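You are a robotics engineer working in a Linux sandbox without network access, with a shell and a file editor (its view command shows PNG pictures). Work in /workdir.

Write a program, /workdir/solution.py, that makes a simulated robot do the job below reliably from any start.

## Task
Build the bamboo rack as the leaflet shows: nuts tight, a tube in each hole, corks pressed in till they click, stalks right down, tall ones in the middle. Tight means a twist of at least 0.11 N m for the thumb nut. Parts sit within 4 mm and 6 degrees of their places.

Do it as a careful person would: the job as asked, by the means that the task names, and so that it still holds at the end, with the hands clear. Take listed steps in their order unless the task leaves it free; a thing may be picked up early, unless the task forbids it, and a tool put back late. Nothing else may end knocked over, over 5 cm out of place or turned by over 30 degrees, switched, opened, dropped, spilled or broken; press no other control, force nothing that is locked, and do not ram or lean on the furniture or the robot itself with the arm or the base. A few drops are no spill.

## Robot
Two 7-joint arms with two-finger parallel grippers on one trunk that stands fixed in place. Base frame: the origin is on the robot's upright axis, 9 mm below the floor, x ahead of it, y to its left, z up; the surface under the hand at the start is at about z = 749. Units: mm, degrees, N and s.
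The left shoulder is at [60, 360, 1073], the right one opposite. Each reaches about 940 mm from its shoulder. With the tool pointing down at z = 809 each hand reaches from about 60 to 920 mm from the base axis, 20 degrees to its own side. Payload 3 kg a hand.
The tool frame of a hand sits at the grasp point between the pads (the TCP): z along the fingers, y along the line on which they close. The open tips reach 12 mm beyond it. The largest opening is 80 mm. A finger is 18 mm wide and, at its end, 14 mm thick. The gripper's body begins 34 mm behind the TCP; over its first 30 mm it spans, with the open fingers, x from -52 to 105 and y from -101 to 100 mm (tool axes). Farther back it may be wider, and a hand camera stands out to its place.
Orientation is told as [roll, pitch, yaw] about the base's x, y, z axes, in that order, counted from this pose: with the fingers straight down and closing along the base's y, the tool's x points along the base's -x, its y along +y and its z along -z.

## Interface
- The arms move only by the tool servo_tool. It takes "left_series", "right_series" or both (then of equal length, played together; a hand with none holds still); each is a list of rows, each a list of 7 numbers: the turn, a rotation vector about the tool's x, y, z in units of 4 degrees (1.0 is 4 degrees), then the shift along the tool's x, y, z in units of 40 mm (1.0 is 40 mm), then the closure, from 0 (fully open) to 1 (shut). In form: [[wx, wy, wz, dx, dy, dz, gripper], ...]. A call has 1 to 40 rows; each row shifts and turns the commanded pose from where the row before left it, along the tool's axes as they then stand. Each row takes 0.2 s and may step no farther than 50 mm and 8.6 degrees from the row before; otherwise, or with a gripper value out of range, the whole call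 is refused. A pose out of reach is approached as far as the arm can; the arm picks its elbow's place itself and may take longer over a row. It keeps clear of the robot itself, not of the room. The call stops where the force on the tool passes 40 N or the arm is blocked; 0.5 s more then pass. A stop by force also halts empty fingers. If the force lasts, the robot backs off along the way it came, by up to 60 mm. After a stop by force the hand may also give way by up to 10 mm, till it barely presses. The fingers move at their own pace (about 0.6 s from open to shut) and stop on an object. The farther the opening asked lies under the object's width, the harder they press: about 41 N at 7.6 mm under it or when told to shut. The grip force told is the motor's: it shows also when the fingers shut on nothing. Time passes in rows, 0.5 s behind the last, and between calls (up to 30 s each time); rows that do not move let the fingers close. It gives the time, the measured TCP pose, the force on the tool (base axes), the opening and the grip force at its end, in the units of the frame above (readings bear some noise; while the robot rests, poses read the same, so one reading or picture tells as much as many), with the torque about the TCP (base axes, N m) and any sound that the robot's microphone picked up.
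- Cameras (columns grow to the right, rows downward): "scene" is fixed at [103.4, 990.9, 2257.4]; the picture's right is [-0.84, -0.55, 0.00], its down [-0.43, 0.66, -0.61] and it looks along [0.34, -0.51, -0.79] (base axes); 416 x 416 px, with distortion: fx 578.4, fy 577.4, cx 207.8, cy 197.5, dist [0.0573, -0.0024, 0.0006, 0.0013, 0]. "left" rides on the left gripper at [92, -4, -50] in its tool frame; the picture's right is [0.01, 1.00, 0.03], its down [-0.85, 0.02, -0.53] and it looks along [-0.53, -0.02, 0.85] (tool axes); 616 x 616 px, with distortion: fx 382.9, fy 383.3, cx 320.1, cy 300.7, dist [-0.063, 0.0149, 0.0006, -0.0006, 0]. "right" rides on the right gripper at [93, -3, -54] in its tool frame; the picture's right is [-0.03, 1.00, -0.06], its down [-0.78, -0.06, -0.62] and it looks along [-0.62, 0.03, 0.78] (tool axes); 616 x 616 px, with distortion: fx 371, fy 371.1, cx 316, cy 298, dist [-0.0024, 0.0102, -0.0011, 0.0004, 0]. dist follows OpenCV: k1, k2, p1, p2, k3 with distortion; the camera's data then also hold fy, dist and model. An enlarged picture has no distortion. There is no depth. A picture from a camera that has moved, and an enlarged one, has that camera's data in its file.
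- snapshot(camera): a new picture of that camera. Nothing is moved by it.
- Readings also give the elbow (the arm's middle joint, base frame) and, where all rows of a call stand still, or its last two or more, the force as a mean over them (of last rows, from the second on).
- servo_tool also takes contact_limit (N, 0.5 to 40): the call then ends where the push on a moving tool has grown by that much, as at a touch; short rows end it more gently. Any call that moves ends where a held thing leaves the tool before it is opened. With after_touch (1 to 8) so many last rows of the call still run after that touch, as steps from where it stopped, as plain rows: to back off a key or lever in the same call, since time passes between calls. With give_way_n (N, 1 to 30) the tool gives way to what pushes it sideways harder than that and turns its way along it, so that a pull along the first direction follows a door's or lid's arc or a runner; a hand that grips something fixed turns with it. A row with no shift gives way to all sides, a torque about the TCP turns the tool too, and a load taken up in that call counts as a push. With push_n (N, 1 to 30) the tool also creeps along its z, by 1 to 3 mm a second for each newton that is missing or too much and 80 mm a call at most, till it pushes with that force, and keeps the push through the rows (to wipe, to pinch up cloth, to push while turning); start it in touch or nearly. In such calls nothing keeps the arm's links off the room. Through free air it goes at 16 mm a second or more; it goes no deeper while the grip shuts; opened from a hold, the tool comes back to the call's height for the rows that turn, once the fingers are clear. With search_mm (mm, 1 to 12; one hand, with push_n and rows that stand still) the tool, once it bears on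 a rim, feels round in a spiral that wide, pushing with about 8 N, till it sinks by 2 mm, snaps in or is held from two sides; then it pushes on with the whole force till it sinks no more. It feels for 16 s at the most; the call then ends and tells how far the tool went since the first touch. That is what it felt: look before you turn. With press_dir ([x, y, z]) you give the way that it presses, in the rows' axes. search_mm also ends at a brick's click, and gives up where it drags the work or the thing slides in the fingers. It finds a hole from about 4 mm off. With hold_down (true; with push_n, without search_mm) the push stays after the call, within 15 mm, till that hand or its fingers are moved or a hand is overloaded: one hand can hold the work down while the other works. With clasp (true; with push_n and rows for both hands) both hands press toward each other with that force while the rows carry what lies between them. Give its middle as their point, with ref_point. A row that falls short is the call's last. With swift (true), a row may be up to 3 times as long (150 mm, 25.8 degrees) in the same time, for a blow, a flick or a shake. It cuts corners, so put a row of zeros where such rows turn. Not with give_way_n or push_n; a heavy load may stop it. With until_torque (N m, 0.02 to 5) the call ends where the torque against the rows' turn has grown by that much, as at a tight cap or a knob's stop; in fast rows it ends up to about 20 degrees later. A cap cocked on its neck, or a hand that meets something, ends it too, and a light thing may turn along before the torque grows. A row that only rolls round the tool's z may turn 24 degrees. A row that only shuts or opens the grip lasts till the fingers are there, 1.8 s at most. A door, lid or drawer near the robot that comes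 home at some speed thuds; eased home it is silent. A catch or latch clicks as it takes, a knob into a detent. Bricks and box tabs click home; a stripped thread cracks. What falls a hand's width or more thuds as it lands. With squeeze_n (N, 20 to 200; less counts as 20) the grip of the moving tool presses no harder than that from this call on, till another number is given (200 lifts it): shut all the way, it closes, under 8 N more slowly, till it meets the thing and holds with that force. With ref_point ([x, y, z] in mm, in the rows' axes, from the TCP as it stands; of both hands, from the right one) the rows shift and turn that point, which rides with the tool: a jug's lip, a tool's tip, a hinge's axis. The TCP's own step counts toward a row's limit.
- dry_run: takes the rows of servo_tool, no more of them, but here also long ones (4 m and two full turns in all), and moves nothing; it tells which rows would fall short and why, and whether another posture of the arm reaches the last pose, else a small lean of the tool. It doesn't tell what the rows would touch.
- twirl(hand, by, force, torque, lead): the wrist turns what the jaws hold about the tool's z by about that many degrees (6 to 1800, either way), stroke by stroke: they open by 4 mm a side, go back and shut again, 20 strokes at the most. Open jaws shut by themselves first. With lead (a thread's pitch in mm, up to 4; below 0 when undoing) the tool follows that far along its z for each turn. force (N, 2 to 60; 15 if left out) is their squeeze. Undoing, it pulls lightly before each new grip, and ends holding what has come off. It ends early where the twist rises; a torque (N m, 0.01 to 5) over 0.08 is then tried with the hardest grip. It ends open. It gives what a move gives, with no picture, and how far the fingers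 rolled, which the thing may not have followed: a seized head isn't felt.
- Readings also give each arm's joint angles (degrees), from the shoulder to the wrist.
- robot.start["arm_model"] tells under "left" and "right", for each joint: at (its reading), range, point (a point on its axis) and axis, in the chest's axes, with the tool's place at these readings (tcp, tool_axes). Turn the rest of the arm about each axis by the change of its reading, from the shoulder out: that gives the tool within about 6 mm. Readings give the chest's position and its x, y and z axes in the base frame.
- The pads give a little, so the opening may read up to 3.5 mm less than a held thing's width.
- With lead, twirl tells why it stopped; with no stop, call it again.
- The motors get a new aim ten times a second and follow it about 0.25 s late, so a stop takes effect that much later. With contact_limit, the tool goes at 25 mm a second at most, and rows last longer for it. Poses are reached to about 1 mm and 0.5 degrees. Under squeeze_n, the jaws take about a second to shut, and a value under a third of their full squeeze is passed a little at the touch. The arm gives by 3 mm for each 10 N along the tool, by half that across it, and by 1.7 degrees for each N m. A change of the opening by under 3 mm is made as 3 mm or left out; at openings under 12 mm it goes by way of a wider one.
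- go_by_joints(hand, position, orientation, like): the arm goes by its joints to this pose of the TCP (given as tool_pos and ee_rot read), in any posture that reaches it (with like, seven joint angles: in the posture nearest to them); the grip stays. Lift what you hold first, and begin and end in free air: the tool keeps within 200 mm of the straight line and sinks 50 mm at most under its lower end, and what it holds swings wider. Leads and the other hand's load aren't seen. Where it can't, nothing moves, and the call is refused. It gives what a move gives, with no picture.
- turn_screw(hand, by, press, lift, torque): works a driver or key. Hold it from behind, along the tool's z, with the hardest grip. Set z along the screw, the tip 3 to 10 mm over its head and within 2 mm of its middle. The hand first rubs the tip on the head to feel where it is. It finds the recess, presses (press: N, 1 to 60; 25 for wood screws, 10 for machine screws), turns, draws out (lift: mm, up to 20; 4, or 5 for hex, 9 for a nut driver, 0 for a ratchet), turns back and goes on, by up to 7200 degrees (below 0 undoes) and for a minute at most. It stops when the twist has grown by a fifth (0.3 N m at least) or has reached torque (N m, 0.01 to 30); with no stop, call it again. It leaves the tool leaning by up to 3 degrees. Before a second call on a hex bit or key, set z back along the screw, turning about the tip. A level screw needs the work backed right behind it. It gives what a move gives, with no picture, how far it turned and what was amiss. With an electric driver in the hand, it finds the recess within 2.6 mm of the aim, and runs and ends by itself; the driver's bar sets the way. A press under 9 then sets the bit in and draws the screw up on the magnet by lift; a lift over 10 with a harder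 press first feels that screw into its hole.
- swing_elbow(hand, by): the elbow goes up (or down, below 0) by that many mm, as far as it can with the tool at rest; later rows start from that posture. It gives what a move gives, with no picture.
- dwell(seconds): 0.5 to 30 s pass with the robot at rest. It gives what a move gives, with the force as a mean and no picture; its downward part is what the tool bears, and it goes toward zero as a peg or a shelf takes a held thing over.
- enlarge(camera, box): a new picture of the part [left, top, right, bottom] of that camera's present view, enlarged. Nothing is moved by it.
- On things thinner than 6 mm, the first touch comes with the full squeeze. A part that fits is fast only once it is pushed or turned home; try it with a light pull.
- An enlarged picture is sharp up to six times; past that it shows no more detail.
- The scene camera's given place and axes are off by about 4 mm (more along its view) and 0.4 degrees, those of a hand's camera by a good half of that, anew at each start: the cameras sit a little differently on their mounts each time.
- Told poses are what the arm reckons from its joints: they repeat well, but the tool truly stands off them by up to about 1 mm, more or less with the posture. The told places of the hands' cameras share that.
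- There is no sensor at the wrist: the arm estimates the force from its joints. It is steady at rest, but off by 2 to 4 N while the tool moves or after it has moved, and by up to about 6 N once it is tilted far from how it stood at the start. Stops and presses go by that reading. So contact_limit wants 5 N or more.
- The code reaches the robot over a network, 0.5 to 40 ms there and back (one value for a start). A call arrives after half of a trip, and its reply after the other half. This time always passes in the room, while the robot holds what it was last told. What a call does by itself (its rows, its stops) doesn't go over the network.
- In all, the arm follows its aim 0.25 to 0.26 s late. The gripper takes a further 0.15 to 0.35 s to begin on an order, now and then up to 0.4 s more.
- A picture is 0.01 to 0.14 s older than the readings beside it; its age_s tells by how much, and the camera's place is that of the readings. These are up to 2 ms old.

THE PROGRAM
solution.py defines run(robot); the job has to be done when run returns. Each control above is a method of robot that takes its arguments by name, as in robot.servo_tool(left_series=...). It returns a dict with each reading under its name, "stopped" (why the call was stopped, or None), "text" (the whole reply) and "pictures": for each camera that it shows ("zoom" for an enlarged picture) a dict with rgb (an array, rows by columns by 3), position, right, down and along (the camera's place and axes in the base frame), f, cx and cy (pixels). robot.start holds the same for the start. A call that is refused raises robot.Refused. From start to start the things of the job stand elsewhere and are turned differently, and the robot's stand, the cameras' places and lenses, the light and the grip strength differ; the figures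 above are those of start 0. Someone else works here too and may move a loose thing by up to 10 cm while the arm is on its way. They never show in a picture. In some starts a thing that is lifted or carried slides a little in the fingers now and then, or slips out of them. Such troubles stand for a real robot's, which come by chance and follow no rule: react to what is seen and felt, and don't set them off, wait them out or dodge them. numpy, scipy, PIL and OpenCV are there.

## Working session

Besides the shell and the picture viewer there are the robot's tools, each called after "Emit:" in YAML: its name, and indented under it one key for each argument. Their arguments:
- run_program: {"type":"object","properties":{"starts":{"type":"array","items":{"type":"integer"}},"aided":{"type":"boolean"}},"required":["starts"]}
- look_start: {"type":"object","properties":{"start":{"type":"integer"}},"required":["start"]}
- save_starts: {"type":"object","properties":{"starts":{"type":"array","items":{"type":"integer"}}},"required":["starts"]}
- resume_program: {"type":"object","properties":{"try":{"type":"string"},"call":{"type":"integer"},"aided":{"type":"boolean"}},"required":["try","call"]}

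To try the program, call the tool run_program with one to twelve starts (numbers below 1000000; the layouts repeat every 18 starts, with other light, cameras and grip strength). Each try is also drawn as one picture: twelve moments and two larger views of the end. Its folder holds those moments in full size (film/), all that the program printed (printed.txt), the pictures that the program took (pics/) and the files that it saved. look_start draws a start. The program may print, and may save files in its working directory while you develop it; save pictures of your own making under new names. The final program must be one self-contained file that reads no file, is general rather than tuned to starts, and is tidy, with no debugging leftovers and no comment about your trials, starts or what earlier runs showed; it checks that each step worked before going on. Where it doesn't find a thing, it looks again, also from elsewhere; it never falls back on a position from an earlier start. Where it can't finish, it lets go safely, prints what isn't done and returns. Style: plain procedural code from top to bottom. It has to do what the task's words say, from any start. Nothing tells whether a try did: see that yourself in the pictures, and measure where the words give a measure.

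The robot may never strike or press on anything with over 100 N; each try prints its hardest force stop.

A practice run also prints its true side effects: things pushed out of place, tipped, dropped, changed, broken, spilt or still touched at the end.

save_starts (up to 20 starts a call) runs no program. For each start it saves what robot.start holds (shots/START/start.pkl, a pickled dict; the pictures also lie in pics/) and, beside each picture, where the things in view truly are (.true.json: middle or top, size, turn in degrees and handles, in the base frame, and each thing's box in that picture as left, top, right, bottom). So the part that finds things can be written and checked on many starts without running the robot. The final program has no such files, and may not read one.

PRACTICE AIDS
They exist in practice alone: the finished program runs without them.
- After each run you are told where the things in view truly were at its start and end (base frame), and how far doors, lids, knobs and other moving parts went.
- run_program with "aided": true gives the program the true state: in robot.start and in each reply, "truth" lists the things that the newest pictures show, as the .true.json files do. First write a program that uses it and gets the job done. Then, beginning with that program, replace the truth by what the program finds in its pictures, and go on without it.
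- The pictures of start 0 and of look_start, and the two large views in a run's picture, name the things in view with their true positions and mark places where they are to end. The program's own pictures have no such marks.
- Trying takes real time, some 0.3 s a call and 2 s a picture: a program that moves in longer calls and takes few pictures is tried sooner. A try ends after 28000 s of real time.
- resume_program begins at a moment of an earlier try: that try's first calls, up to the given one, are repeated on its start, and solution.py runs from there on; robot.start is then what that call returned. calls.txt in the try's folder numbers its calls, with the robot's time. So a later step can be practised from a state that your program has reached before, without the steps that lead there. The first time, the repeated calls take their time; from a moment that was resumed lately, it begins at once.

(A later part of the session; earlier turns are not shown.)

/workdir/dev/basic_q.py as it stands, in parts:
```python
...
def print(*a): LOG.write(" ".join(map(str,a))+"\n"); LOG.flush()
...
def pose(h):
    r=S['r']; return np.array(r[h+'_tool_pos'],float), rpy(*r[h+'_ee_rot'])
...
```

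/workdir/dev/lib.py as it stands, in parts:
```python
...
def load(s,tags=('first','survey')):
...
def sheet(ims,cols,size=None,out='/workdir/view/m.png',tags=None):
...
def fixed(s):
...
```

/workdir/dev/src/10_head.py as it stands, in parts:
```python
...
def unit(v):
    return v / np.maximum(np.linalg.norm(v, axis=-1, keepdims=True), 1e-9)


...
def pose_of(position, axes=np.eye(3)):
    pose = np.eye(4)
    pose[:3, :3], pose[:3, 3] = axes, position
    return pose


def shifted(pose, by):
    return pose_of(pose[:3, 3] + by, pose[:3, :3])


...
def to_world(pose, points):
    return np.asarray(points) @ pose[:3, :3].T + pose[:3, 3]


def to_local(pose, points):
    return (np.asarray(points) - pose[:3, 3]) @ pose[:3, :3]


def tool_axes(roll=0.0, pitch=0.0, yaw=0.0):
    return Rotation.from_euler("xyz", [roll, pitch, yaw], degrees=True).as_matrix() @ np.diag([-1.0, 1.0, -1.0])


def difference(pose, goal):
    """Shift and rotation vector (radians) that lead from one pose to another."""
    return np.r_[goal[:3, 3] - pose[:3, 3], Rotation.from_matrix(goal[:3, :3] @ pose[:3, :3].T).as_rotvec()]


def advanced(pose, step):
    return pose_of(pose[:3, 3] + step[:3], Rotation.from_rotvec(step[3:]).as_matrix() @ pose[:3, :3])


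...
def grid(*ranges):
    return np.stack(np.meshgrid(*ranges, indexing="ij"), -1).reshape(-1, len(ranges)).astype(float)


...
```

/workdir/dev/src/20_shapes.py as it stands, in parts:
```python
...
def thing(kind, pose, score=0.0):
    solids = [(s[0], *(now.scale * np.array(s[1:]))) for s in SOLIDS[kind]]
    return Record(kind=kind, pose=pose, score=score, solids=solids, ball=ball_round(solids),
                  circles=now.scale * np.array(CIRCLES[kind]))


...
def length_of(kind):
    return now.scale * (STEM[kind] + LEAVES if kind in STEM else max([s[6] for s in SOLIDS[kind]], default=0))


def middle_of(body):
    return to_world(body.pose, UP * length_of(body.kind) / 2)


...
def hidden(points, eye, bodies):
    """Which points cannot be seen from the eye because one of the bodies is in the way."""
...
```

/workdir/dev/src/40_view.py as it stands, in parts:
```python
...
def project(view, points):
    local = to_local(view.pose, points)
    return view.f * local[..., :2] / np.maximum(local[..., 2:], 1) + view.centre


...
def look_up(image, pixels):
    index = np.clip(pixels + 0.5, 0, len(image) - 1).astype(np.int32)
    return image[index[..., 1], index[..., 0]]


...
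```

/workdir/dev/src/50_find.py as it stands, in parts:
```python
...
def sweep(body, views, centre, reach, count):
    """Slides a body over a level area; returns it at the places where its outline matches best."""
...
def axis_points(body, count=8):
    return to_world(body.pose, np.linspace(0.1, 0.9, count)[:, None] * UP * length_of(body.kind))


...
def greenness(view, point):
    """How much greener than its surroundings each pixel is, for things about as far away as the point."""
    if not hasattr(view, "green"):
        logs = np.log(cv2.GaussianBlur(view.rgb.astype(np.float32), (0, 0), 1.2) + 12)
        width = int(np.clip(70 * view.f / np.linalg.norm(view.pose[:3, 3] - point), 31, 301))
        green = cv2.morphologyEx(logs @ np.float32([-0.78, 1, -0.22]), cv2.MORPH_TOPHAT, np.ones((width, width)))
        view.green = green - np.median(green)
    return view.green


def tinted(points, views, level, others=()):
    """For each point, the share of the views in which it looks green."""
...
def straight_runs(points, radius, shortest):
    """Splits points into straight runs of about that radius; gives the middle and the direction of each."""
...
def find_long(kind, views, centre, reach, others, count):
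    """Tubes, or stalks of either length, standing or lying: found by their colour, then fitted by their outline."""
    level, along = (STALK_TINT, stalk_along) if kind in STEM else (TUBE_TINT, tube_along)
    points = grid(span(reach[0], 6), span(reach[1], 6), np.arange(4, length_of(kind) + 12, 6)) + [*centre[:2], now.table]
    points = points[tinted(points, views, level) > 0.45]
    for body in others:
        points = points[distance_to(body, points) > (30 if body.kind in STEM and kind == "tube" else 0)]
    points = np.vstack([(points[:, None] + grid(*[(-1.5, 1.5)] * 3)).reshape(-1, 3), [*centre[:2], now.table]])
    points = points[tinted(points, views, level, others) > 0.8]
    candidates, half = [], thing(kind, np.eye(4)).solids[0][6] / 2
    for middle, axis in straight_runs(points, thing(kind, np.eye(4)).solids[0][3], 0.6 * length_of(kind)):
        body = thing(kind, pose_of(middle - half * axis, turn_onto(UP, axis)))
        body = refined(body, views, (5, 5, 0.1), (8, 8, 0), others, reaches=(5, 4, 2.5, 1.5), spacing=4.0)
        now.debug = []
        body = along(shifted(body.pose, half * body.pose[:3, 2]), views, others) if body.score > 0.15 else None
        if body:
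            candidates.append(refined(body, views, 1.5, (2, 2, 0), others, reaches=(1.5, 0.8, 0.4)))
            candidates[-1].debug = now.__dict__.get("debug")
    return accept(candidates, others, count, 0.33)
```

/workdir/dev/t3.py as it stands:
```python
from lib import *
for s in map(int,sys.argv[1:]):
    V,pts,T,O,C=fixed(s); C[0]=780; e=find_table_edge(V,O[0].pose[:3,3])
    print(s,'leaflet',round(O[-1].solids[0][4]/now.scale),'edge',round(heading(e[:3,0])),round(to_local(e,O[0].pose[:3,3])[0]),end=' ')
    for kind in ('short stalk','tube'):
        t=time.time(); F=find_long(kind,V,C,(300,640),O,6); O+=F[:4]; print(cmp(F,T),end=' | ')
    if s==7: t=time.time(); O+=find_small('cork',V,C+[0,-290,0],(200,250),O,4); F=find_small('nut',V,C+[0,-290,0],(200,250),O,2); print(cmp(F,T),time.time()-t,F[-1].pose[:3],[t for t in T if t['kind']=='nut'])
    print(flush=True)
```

View /workdir/view/m.png

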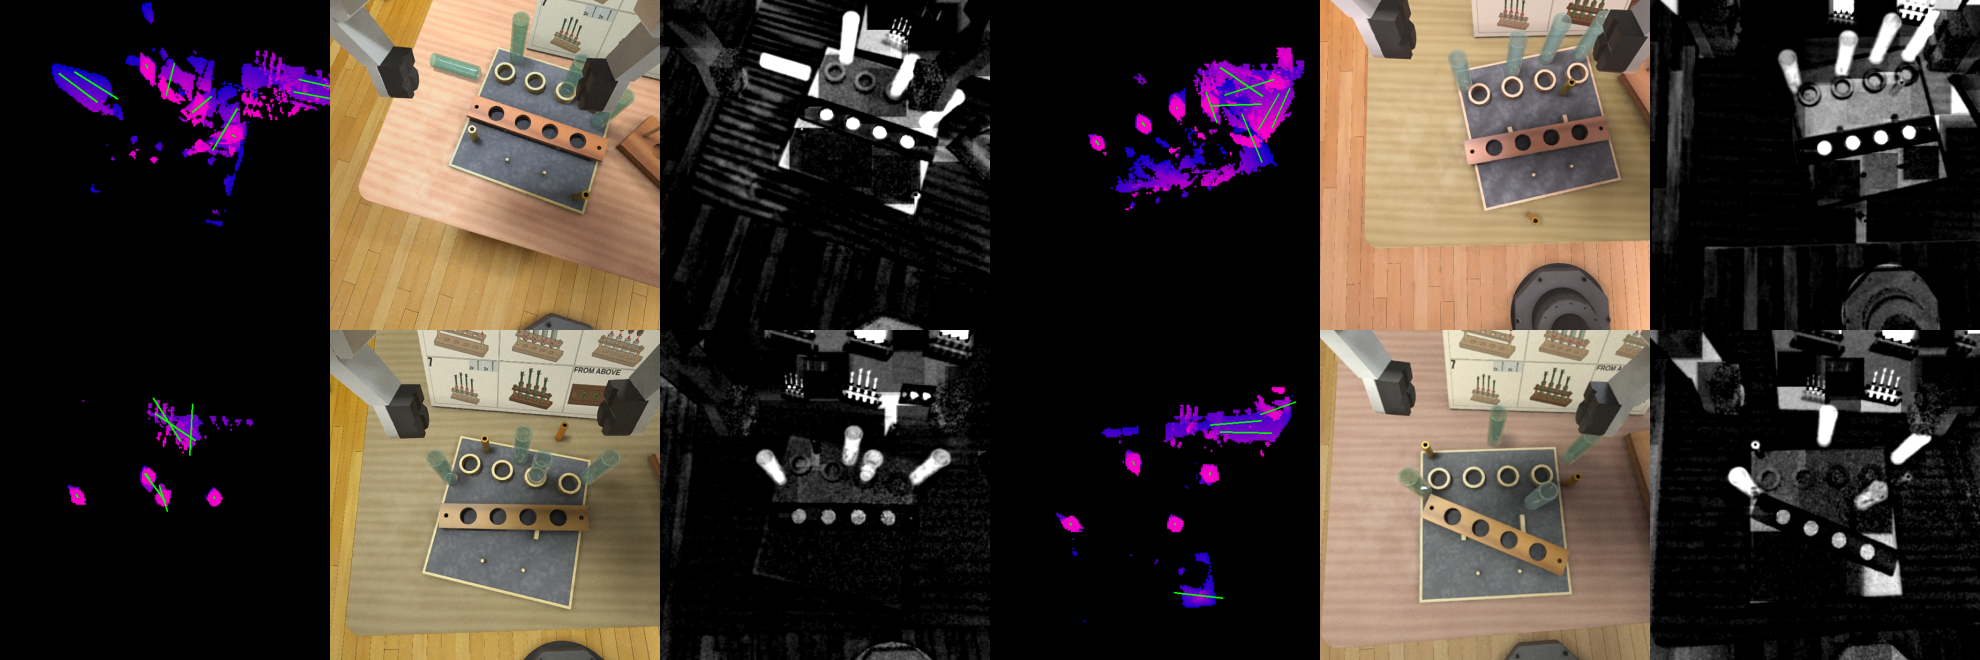

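```bash
cd /workdir/dev; python3 - <<'E'
p='src/50_find.py'; s=open(p).read()
s=s.replace('''        green = cv2.morphologyEx(logs @ np.float32([-0.78, 1, -0.22]), cv2.MORPH_TOPHAT, np.ones((width, width)))
        view.green = green - np.median(green)
''','''        green = logs @ np.float32([-0.78, 1, -0.22])
        around = cv2.morphologyEx(green, cv2.MORPH_OPEN, np.ones((width, width)))
        view.green = green - np.maximum(around + np.median(green - around), np.percentile(green, 85))
''')
s=s.replace('''    for middle, axis in straight_runs(points, thing(kind, np.eye(4)).solids[0][3], 0.6 * length_of(kind)):
''','''    runs = straight_runs(points, thing(kind, np.eye(4)).solids[0][3], 0.6 * length_of(kind))
    if kind == "tube":
        runs += [(middle_of(body), UP) for body in sweep(thing(kind, pose_of(UP * (now.table + 4))), views, centre, reach, 30)
                 if tinted(axis_points(body), views, level).mean() > 0.75][:8]
    for middle, axis in runs:
''')
s=s.replace('''        if body:
''','''        if body and tinted(axis_points(body), views, level, others).mean() > 0.65:
''')
open(p,'w').write(s)
E
sed -i 's/if s==7:/if s==77:/; s/^    print(s,.leaflet.*/    print(s,end=" ")/' t3.py
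python3 t3.py 0 1 2 3 4 5 6 7 8 > /tmp/a.txt 2>&1 & python3 t3.py  9 10 11 12 13 14 15 16 17 > /tmp/b.txt 2>&1; wait; cat /tmp/a.txt /tmp/b.txt
```

```text
0 s0.67/0.7, s0.63/1.8 t83, t0.63/1.2 t89, t0.60/1.2 t89 | 0.59/0.9, 0.58/0.6, 0.57/0.9, 0.55/0.7 | 
1 t0.71/0.2, s0.65/1.2 t86, s0.58/1.0, t0.46/1.6 t88 | 0.69/0.9, 0.64/1.5, 0.55/0.8, 0.55/1.3 | 
2 s0.72/0.8, s0.71/1.5, t0.68/0.7 t84, t0.68/1.4 t89 | 0.75/2.3 t90, 0.72/2.8, 0.56/1.4, 0.52/1.7, 0.51/XXX t97 | 
3 s0.73/1.9, s0.72/2.7, t0.62/0.3 t84, t0.61/0.7 | 0.75/1.7, 0.61/1.4, 0.60/1.0, 0.58/1.1 | 
4 t0.62/1.0 t86, s0.61/1.9 t86, t0.57/0.9 t88, s0.56/1.4 t89 | 0.75/1.0 t90, 0.65/0.6, 0.61/1.8 t90, 0.55/0.9 | 
5 t0.74/1.7, s0.69/1.2, t0.68/1.5, s0.50/0.2 t88 | 0.63/2.0, 0.58/2.2, 0.55/0.7, 0.54/1.2 t89 | 
6 s0.71/1.8, t0.65/1.6, s0.63/1.8 t89, t0.55/2.5 t87 | 0.72/1.7, 0.64/0.5, 0.57/1.3, 0.52/1.1 | 
7 s0.66/1.4, t0.61/1.2, s0.52/1.9, t0.41/0.6 t87 | 0.67/0.2, 0.66/0.2, 0.64/0.6, 0.63/0.5 | 
8 s0.69/2.3, t0.67/1.1, s0.62/0.2 t83, t0.61/1.5 t86 | 0.62/2.1, 0.59/2.5, 0.59/2.2, 0.56/2.0 | 
9 t0.71/1.4 t87, s0.68/0.7, s0.65/0.6, t0.57/2.2 t89 | 0.67/0.7, 0.60/1.8, 0.58/1.6, 0.53/0.6 | 
10 t0.69/2.7, s0.69/1.6, t0.50/0.6 t89, s0.49/2.5 | 0.74/0.7, 0.65/1.8, 0.62/1.5, 0.53/1.9 | 
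11 t0.71/1.4, s0.67/0.8 t84, s0.66/1.4, t0.66/1.1 t89 | 0.67/0.5, 0.61/0.2, 0.55/1.4, 0.52/0.6 | 
12 t0.70/2.6, s0.65/2.3, s0.64/1.5, t0.51/1.1 t89 | 0.63/1.3, 0.57/1.1, 0.54/1.0, 0.53/0.8 | 
13 s0.67/0.9 t88, s0.65/1.0 t88, t0.63/0.6 t85, t0.51/1.0 t87 | 0.69/2.4, 0.56/2.0, 0.52/2.3, 0.51/1.7 | 
14 s0.61/0.6, s0.58/2.9, t0.46/2.0 t87, t0.45/1.7 t89 | 0.80/0.9, 0.62/1.5, 0.60/1.5, 0.56/1.6 | 
15 t0.71/1.6, s0.70/1.3, s0.67/1.2 t89, t0.52/1.4 t89 | 0.72/0.7, 0.70/1.1, 0.68/1.6, 0.66/0.9 | 
16 s0.76/1.3, t0.70/0.8, s0.67/0.4 t88, t0.63/1.3 t87 | 0.72/0.8, 0.71/0.5, 0.65/1.2, 0.63/0.8 t59 | 
17 t0.70/2.2, s0.69/1.3, s0.66/0.6 t89, t0.53/1.3 t85 | 0.69/1.2, 0.68/1.3, 0.65/2.1, 0.55/0.9 | 
```

```bash
cd /workdir/dev; cat > t4.py <<'E'
from lib import *
ims=[]
for s in (0,12,17,11):
    V,pts,T,O,C=fixed(s); m=O[2]
    for z in (17.5,):
        P=to_world(m.pose,grid(np.arange(-140,140,.6),np.arange(140,-140,-.6),[z])[:,[1,0,2]]*now.scale); n=int(np.sqrt(len(P))); st=[]
        for v in V[2:8]:
            u=project(v,P).astype(np.float32).reshape(n,n,2); im=cv2.remap(v.rgb,u,None,1).astype(float); im[(look_up(v.free,u)==0)|hidden(P,v.pose[:3,3],[O[1]]).reshape(n,n)]=np.nan; st.append(im)
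        im=np.nan_to_num(np.nanmean(st,0)).astype(np.uint8); g=im.copy()
        for t in range(0,281,20): cv2.line(g,(int(t/.6),0),(int(t/.6),n),(255,0,255*(t!=140)),1); cv2.line(g,(0,int(t/.6)),(n,int(t/.6)),(255,0,255*(t!=140)),1)
        ims.append(cv2.addWeighted(im,.7,g,.3,0))
    q=to_local(m.pose,pts)/now.scale; k=(abs(abs(q[:,0])-35)<8)&(abs(q[:,1]+90)<12)&(q[:,2]>12); print(np.median(np.abs(q[k]),0),q[k,2].max())
sheet(ims,4)
E
python3 t4.py 2>&1 | grep -v -i warn
```

```text
  im=np.nan_to_num(np.nanmean(st,0)).astype(np.uint8); g=im.copy()
[41.11 90.29 23.23] 23.230982694525494
[30.86 89.28 23.21] 23.63809553494788
[33.57 89.83 24.48] 24.857803647208044
[36.67 90.28 23.66] 24.088364848826117
```

View /workdir/view/m.png

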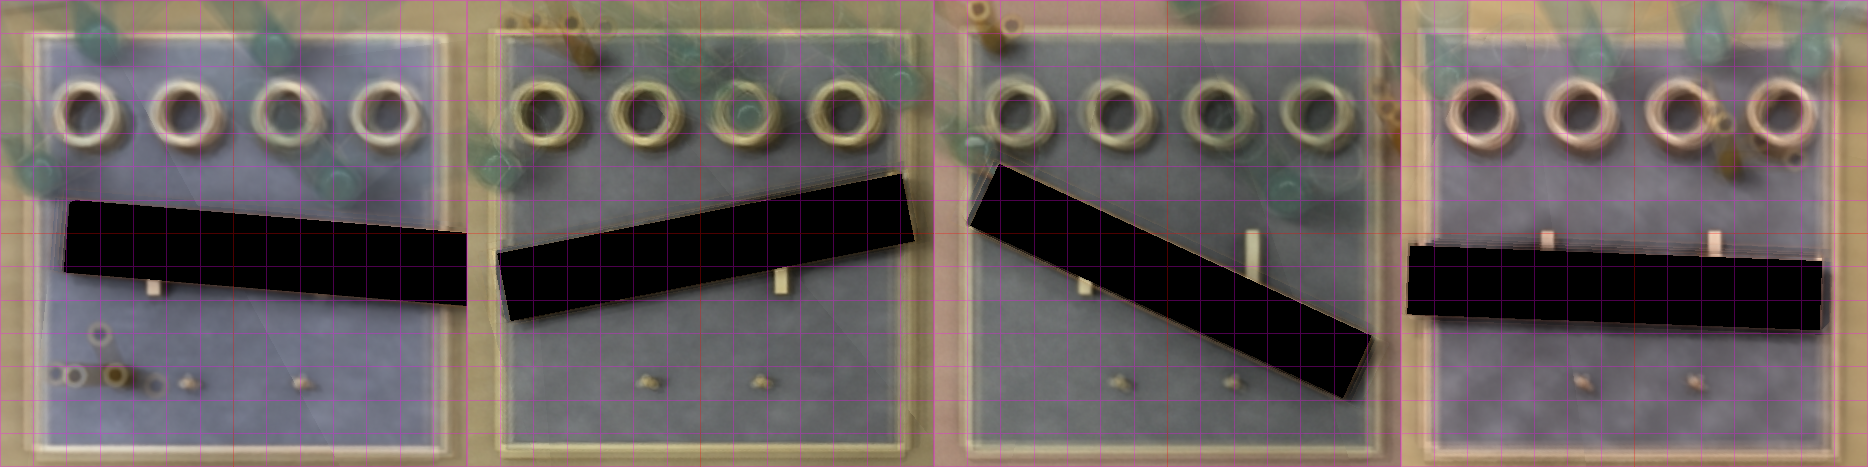

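```bash
cd /workdir/dev; cat > src/30_arm.py <<'E'
# ---------------------------------------------------------------- arms

def call(control, **arguments):
    reply = getattr(now.robot, control)(**arguments)
    now.read.update(reply)
    return reply


def tool(hand):
    return pose_of(now.read[hand + "_tool_pos"], tool_axes(*now.read[hand + "_ee_rot"]))


def opening(hand):
    return now.read[hand + "_grip_width"]


def joints(hand):
    return np.array(now.read[hand + "_joint angles"], float)


def shoulder(hand):
    return to_world(now.chest, now.arms[hand]["point"][0])


def backed(pose, by):
    return shifted(pose, -by * pose[:3, 2])


def kinematics(hand, angles):
    """For rows of joint angles: the tool's poses, and a point on and the direction of each joint's axis."""
    model = now.arms[hand]
    pose, points, axes = np.tile(now.chest, (len(angles), 1, 1)), [], []
    for point, axis, change in zip(np.array(model["point"]), unit(np.array(model["axis"])), (angles - model["at"]).T):
        points.append(pose[:, :3, :3] @ point + pose[:, :3, 3])
        axes.append(pose[:, :3, :3] @ axis)
        step = np.tile(np.eye(4), (len(angles), 1, 1))
        step[:, :3, :3] = Rotation.from_rotvec(np.radians(change)[:, None] * axis).as_matrix()
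        step[:, :3, 3] = point - step[:, :3, :3] @ point
        pose = pose @ step
    return pose @ pose_of(model["tcp"], np.transpose(model["tool_axes"])), np.stack(points, 1), np.stack(axes, 1)


def postures(hand, goals):
    """Joint angles, elbow up, for tool poses; and how awkward each is, which is infinite where it is out of reach."""
    goals = np.reshape(goals, (-1, 4, 4))
    low, high = np.transpose(now.arms[hand]["range"])
    toward = goals[:, :3, 3] - 207 * goals[:, :3, 2] - shoulder(hand)
    angles = np.tile([0.0, 25, 0, 90, 0, 65, 0], (len(goals), 1))
    angles[:, 0] = np.degrees(np.arctan2(toward[:, 1], toward[:, 0])) * now.arms[hand]["axis"][0][2]
    for step in range(22):
        poses, points, axes = kinematics(hand, angles)
        twist = Rotation.from_matrix(goals[:, :3, :3] @ poses[:, :3, :3].transpose(0, 2, 1))
        error = np.c_[(goals[:, :3, 3] - poses[:, :3, 3]) / 300, twist.as_rotvec()]
        if step == 0:
            angles[:, 6] = 2 * np.degrees(np.arctan2((twist.as_quat()[:, :3] * axes[:, 6]).sum(1), twist.as_quat()[:, 3]))
        else:
            slope = np.concatenate([np.cross(axes, poses[:, None, :3, 3] - points) / 300, axes], 2)
            ease = -np.radians(angles) * [0, 0, 0.8, 0, 0.1, 0, 0] * (step < 16)
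            wanted = error - np.einsum("nj,nji->ni", ease, slope)
            change = ease + (slope @ np.linalg.solve(slope.transpose(0, 2, 1) @ slope + 0.002 * np.eye(6), wanted[..., None]))[..., 0]
            angles += np.degrees(change) / np.maximum(1, abs(change).max(1, keepdims=True) / 0.5)
        angles[:, 6] = (angles[:, 6] - (low[6] + high[6]) / 2 + 180) % 360 + (low[6] + high[6]) / 2 - 180
        angles[:, :6] = np.clip(angles[:, :6], np.maximum(low[:6] + 6, [-180, -180, -180, 33, -180, -180]), high[:6] - 6)
    room = np.minimum(angles - low, high - angles)
    awkward = (np.maximum(0, 1 - room / [30, 30, 30, 50, 70, 40, 45]) ** 2).sum(1) * 4 + np.maximum(0, 1 - angles[:, 3] / 55) * 3
    return angles, np.where((abs(error).max(1) < 0.003) & (room[:, 6] > 15), awkward, np.inf)


def follow(hand, poses, width=None, pace=44, rest=1, **options):
    """Moves the tool straight from pose to pose, pace mm a row; tells whether it went all the way."""
    if width is not None:
        now.closure[hand] = float(np.clip(1 - width / 80, 0, 1))
    rows, at = [], tool(hand)
    for goal in poses:
        step = difference(at, goal)
        count = int(max(np.linalg.norm(step[:3]), 300 * np.linalg.norm(step[3:])) / pace) + 1
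        for _ in range(count):
            rows.append([*np.degrees(step[3:]) @ at[:3, :3] / count / 4, *step[:3] @ at[:3, :3] / count / 40, now.closure[hand]])
            at = advanced(at, step / count)
    rows = np.array(rows + [[0] * 6 + [now.closure[hand]]] * rest).tolist()
    for first in range(0, len(rows), 40):
        if call("servo_tool", **{hand + "_series": rows[first:first + 40]}, **options)["stopped"]:
            return False
    return True


def miss(hand, goal):
    """How far the tool is from a pose; a degree counts as a millimetre."""
    step = difference(tool(hand), goal)
    return max(np.linalg.norm(step[:3]), np.degrees(np.linalg.norm(step[3:])))


def settle(hand, goal, within=0.35):
    for _ in range(3):
        if miss(hand, goal) > within:
            follow(hand, [goal], pace=10)


def set_jaws(hand, width, **options):
    follow(hand, [], width, rest=2, **options)


E
cat > t4.py <<'E'
from lib import *
st=pickle.load(open('/workdir/shots/0/start.pkl','rb')); now.arms=st['arm_model']; now.chest=pose_of(st['chest position'],np.transpose(st['chest axes']))
A=[p for p in pickle.load(open('/workdir/data/0/pics.pkl','rb')) if 'read' in p]
for h in HANDS:
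    R=[p['read'] for p in A if p['cam']==h]; Q=np.array([r[h+'_joint angles'] for r in R]); G=np.array([pose_of(r[h+'_tool_pos'],tool_axes(*r[h+'_ee_rot'])) for r in R])
    P=kinematics(h,Q)[0]; print(np.abs([difference(a,b) for a,b in zip(P,G)]).max(0))
    q,c=postures(h,G); print(np.round(np.c_[Q,q,c][:8]).astype(int))
t=time.time()
for h,sg in(('left',1),):
  for z in (765,830,880,950):
    out=[]
    for lean in (0,15,30,45,60,75,90):
        r=np.arange(400,1000,4); q,c=postures(h,[pose_of([60+x,360,z],tool_axes(0,-lean,0)) for x in r]); ok=np.isfinite(c); out.append((lean,r[ok].min(),r[c<.3].max(initial=0),r[ok].max(),int((~ok[(r>r[ok].min())&(r<r[ok].max())]).sum())) if ok.any() else None)
    print(z,[tuple(map(int,o)) if o else o for o in out])
print(time.time()-t)
for lean in (30,60,75,90):
    y=np.arange(-180,180,15); q,c=postures('right',[pose_of([660,0,890],tool_axes(0,-lean,a)) for a in y]); print(lean,[(int(a),round(float(k),1),int(j[2]),int(j[4]),int(j[5])) for a,k,j in zip(y,c,q) if np.isfinite(k)])
E
python3 t4.py
```

```text
[0.4  0.85 0.69 0.   0.   0.  ]
[[ 11 -14   0 126   2  64 -25  11 -15   0 126   2  64 -25   0]
 [ 18  14  10 105  -4  59  30  28  14   0 105  -1  59  28   0]
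 [ 12  41   8  56  -6 105  -1  17  41   0  56  -1 105  -3   0]
 [ 16  12  -3 106  -5  60  75  13  12   0 106  -6  60  76   0]
 [  9  -9  -9 134  -2  46   1   0  -9   0 135   0  46   0   0]
 [  2  42 -10  55   4 109  -7  -4  42   0  54  -2 109  -4   0]
 [-13  24   2  88   1  67 -97 -12  25   0  88   2  68 -97   0]
 [-14   7   4 129  28  38 -81 -11   7   1 129  29  38 -82   0]]
[0.47 0.72 0.68 0.   0.   0.  ]
[[ 18  -5  10 117   2  63  -8  28  -5   0 117   1  63  -7   0]
 [ 23  30  20  82 -12  68  44  38  29   0  83  -1  67  39   0]
 [ 15  42  20  56  -9 105  11  26  41   0  56   2 104   6   0]
 [ 20  21   7  93  -8  66  90  26  21   0  93  -5  65  88   0]
 [ 10  -6   6 130  -2  48  17  16  -6   0 130  -3  48  18   0]
 [  5  42   2  54   1 108   7   7  42   0  54   2 108   7   0]
 [-10  22  13  92  -3  66 -82   1  22   0  92   2  66 -85   0]
 [ 16  15  -7 120 -24  34  68  10  15  -1 120 -26  35  69   0]]
765 [(0, 400, 784, 796, 0), (15, 400, 828, 844, 0), (30, 536, 856, 876, 0), (45, 712, 0, 888, 0), (60, 828, 0, 880, 0), None, None]
830 [(0, 400, 788, 804, 0), (15, 400, 836, 852, 0), (30, 464, 872, 888, 0), (45, 680, 892, 908, 0), (60, 824, 0, 908, 0), (75, 880, 0, 884, 0), None]
880 [(0, 400, 792, 804, 0), (15, 400, 840, 856, 0), (30, 420, 880, 892, 0), (45, 636, 900, 916, 0), (60, 808, 0, 920, 0), (75, 892, 0, 904, 0), None]
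950 [(0, 400, 784, 800, 0), (15, 400, 840, 852, 0), (30, 428, 880, 896, 0), (45, 532, 908, 924, 0), (60, 772, 916, 932, 0), (75, 888, 0, 924, 0), None]
0.743816614151001
30 [(-180, 1.0, 1, 12, 100), (-30, 1.0, -3, -41, 39), (-15, 0.2, -4, -43, 28), (0, 0.0, -6, -42, 17), (15, 0.0, -8, -26, 7), (30, 0.0, 0, -1, 3), (45, 0.0, 8, 23, 7), (60, 0.0, 6, 41, 16), (75, 0.0, 4, 44, 27), (90, 0.0, 3, 41, 38), (105, 0.0, 3, 37, 48), (120, 0.0, 2, 32, 59), (135, 0.0, 2, 27, 70), (150, 0.0, 2, 22, 80), (165, 0.0, 1, 17, 90)]
60 [(60, 1.7, 54, -21, -18), (75, 0.0, 4, 98, 40), (90, 0.0, 4, 81, 52), (105, 0.0, 4, 67, 64), (120, 0.0, 4, 55, 78), (135, 0.0, 4, 46, 94)]
75 [(60, 1.2, 3, 132, 47), (75, 0.2, 4, 110, 55), (90, 0.0, 5, 92, 64), (105, 0.0, 5, 76, 75), (120, 0.0, 5, 64, 89), (135, 0.6, 5, 56, 106)]
90 [(60, 1.5, 5, 137, 66), (75, 0.4, 6, 117, 70), (90, 0.0, 6, 99, 77), (105, 0.0, 6, 84, 87), (120, 0.0, 7, 73, 99)]
```

```bash
cd /workdir/dev; python3 - <<'E'
p='src/30_arm.py'; s=open(p).read()
s=s.replace('''def postures(hand, goals):
    """Joint angles, elbow up, for tool poses; and how awkward each is, which is infinite where it is out of reach."""
    goals = np.reshape(goals, (-1, 4, 4))
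''','''def solve(hand, goals, forearm_roll):
    """Joint angles, elbow up, for tool poses; and how awkward each is, which is infinite where it is out of reach."""
''').replace("[0.0, 25, 0, 90, 0, 65, 0]","[0.0, 25, 0, 90, forearm_roll, 65, 0]")
s=s.replace('''def follow(hand''','''def postures(hand, goals):
    """As solve, with the forearm rolled over where that is the only way."""
    goals = np.reshape(goals, (-1, 4, 4))
    angles, awkward = np.zeros((len(goals), 7)), np.full(len(goals), np.inf)
    near = np.linalg.norm(goals[:, :3, 3] - 207 * goals[:, :3, 2] - shoulder(hand), axis=1) < 800
    for forearm_roll, steepest in ((0, -1.1), (110, -0.8), (-110, -0.8)):
        chosen = near & np.isinf(awkward) & (goals[:, 2, 2] > steepest) & (goals[:, 2, 2] < 0.1)
        if chosen.any():
            angles[chosen], awkward[chosen] = solve(hand, goals[chosen], forearm_roll)
    return angles, awkward


def follow(hand''')
open(p,'w').write(s)
E
cat > t4.py <<'E'
from lib import *
st=pickle.load(open('/workdir/shots/0/start.pkl','rb')); now.arms=st['arm_model']; now.chest=pose_of(st['chest position'],np.transpose(st['chest axes']))
for lean in (45,60,75,90,-45,-60,-75,-90):
    y=np.arange(-180,180,15); q,c=postures('right',[pose_of([660,0,890],tool_axes(0,-lean,a+180*(lean<0))) for a in y]); print(lean,[(int(a),round(float(k),1),int(j[4]),int(j[5])) for a,k,j in zip(y,c,q) if np.isfinite(k)])
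E
python3 t4.py
```

```text
45 [(15, 1.2, 21, -14), (30, 1.7, 2, -19), (45, 1.3, -22, -16), (60, 0.0, 89, 16), (75, 0.0, 76, 29), (90, 0.0, 64, 42), (105, 0.0, 54, 55), (120, 0.0, 45, 68), (135, 0.0, 37, 82), (150, 0.3, 31, 97)]
60 [(0, 1.0, 119, -6), (45, 2.1, 145, 22), (60, 1.7, -21, -18), (75, 0.0, 98, 40), (90, 0.0, 81, 52), (105, 0.0, 67, 64), (120, 0.0, 55, 78), (135, 0.0, 46, 94)]
75 [(45, 3.1, 155, 42), (60, 1.2, 132, 47), (75, 0.2, 110, 55), (90, 0.0, 92, 64), (105, 0.0, 76, 75), (120, 0.0, 64, 89), (135, 0.6, 56, 106)]
90 [(15, 4.3, -155, 64), (60, 1.5, 137, 66), (75, 0.4, 117, 70), (90, 0.0, 99, 77), (105, 0.0, 84, 87), (120, 0.0, 73, 99)]
-45 [(-90, 0.6, -30, 99), (-75, 0.0, -37, 84), (-60, 0.0, -44, 70), (-45, 0.0, -53, 57), (-30, 0.0, -62, 44), (-15, 0.0, -74, 31), (0, 0.0, -87, 18), (15, 1.4, 21, -14), (30, 2.2, 2, -19), (45, 2.0, -22, -16), (60, 0.0, 89, 16), (75, 0.0, 76, 29), (90, 0.0, 64, 42), (105, 0.0, 54, 55), (120, 0.0, 45, 68), (135, 0.0, 37, 82), (150, 0.3, 31, 97)]
-60 [(-75, 0.0, -46, 96), (-60, 0.0, -54, 80), (-45, 0.0, -65, 66), (-30, 0.0, -79, 53), (-15, 0.0, -95, 42), (0, 0.4, -116, 31), (15, 1.8, -141, 22), (45, 2.1, 145, 22), (60, 0.5, 119, 30), (75, 0.0, 98, 40), (90, 0.0, 81, 52), (105, 0.0, 67, 64), (120, 0.0, 55, 78), (135, 0.0, 46, 94)]
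-75 [(-75, 1.3, -55, 109), (-60, 0.0, -63, 91), (-45, 0.0, -75, 77), (-30, 0.0, -90, 65), (-15, 0.2, -108, 56), (0, 1.0, -129, 48), (15, 2.8, -152, 42), (45, 3.1, 155, 42), (60, 1.2, 132, 47), (75, 0.2, 110, 55), (90, 0.0, 92, 64), (105, 0.0, 76, 75), (120, 0.0, 64, 89), (135, 0.6, 56, 106)]
-90 [(-60, 0.0, -71, 101), (-45, 0.0, -82, 88), (-30, 0.0, -97, 78), (-15, 0.4, -114, 71), (0, 1.3, -134, 66), (15, 3.1, -155, 64), (60, 1.5, 137, 66), (75, 0.4, 117, 70), (90, 0.0, 99, 77), (105, 0.0, 84, 87), (120, 0.0, 73, 99)]
```

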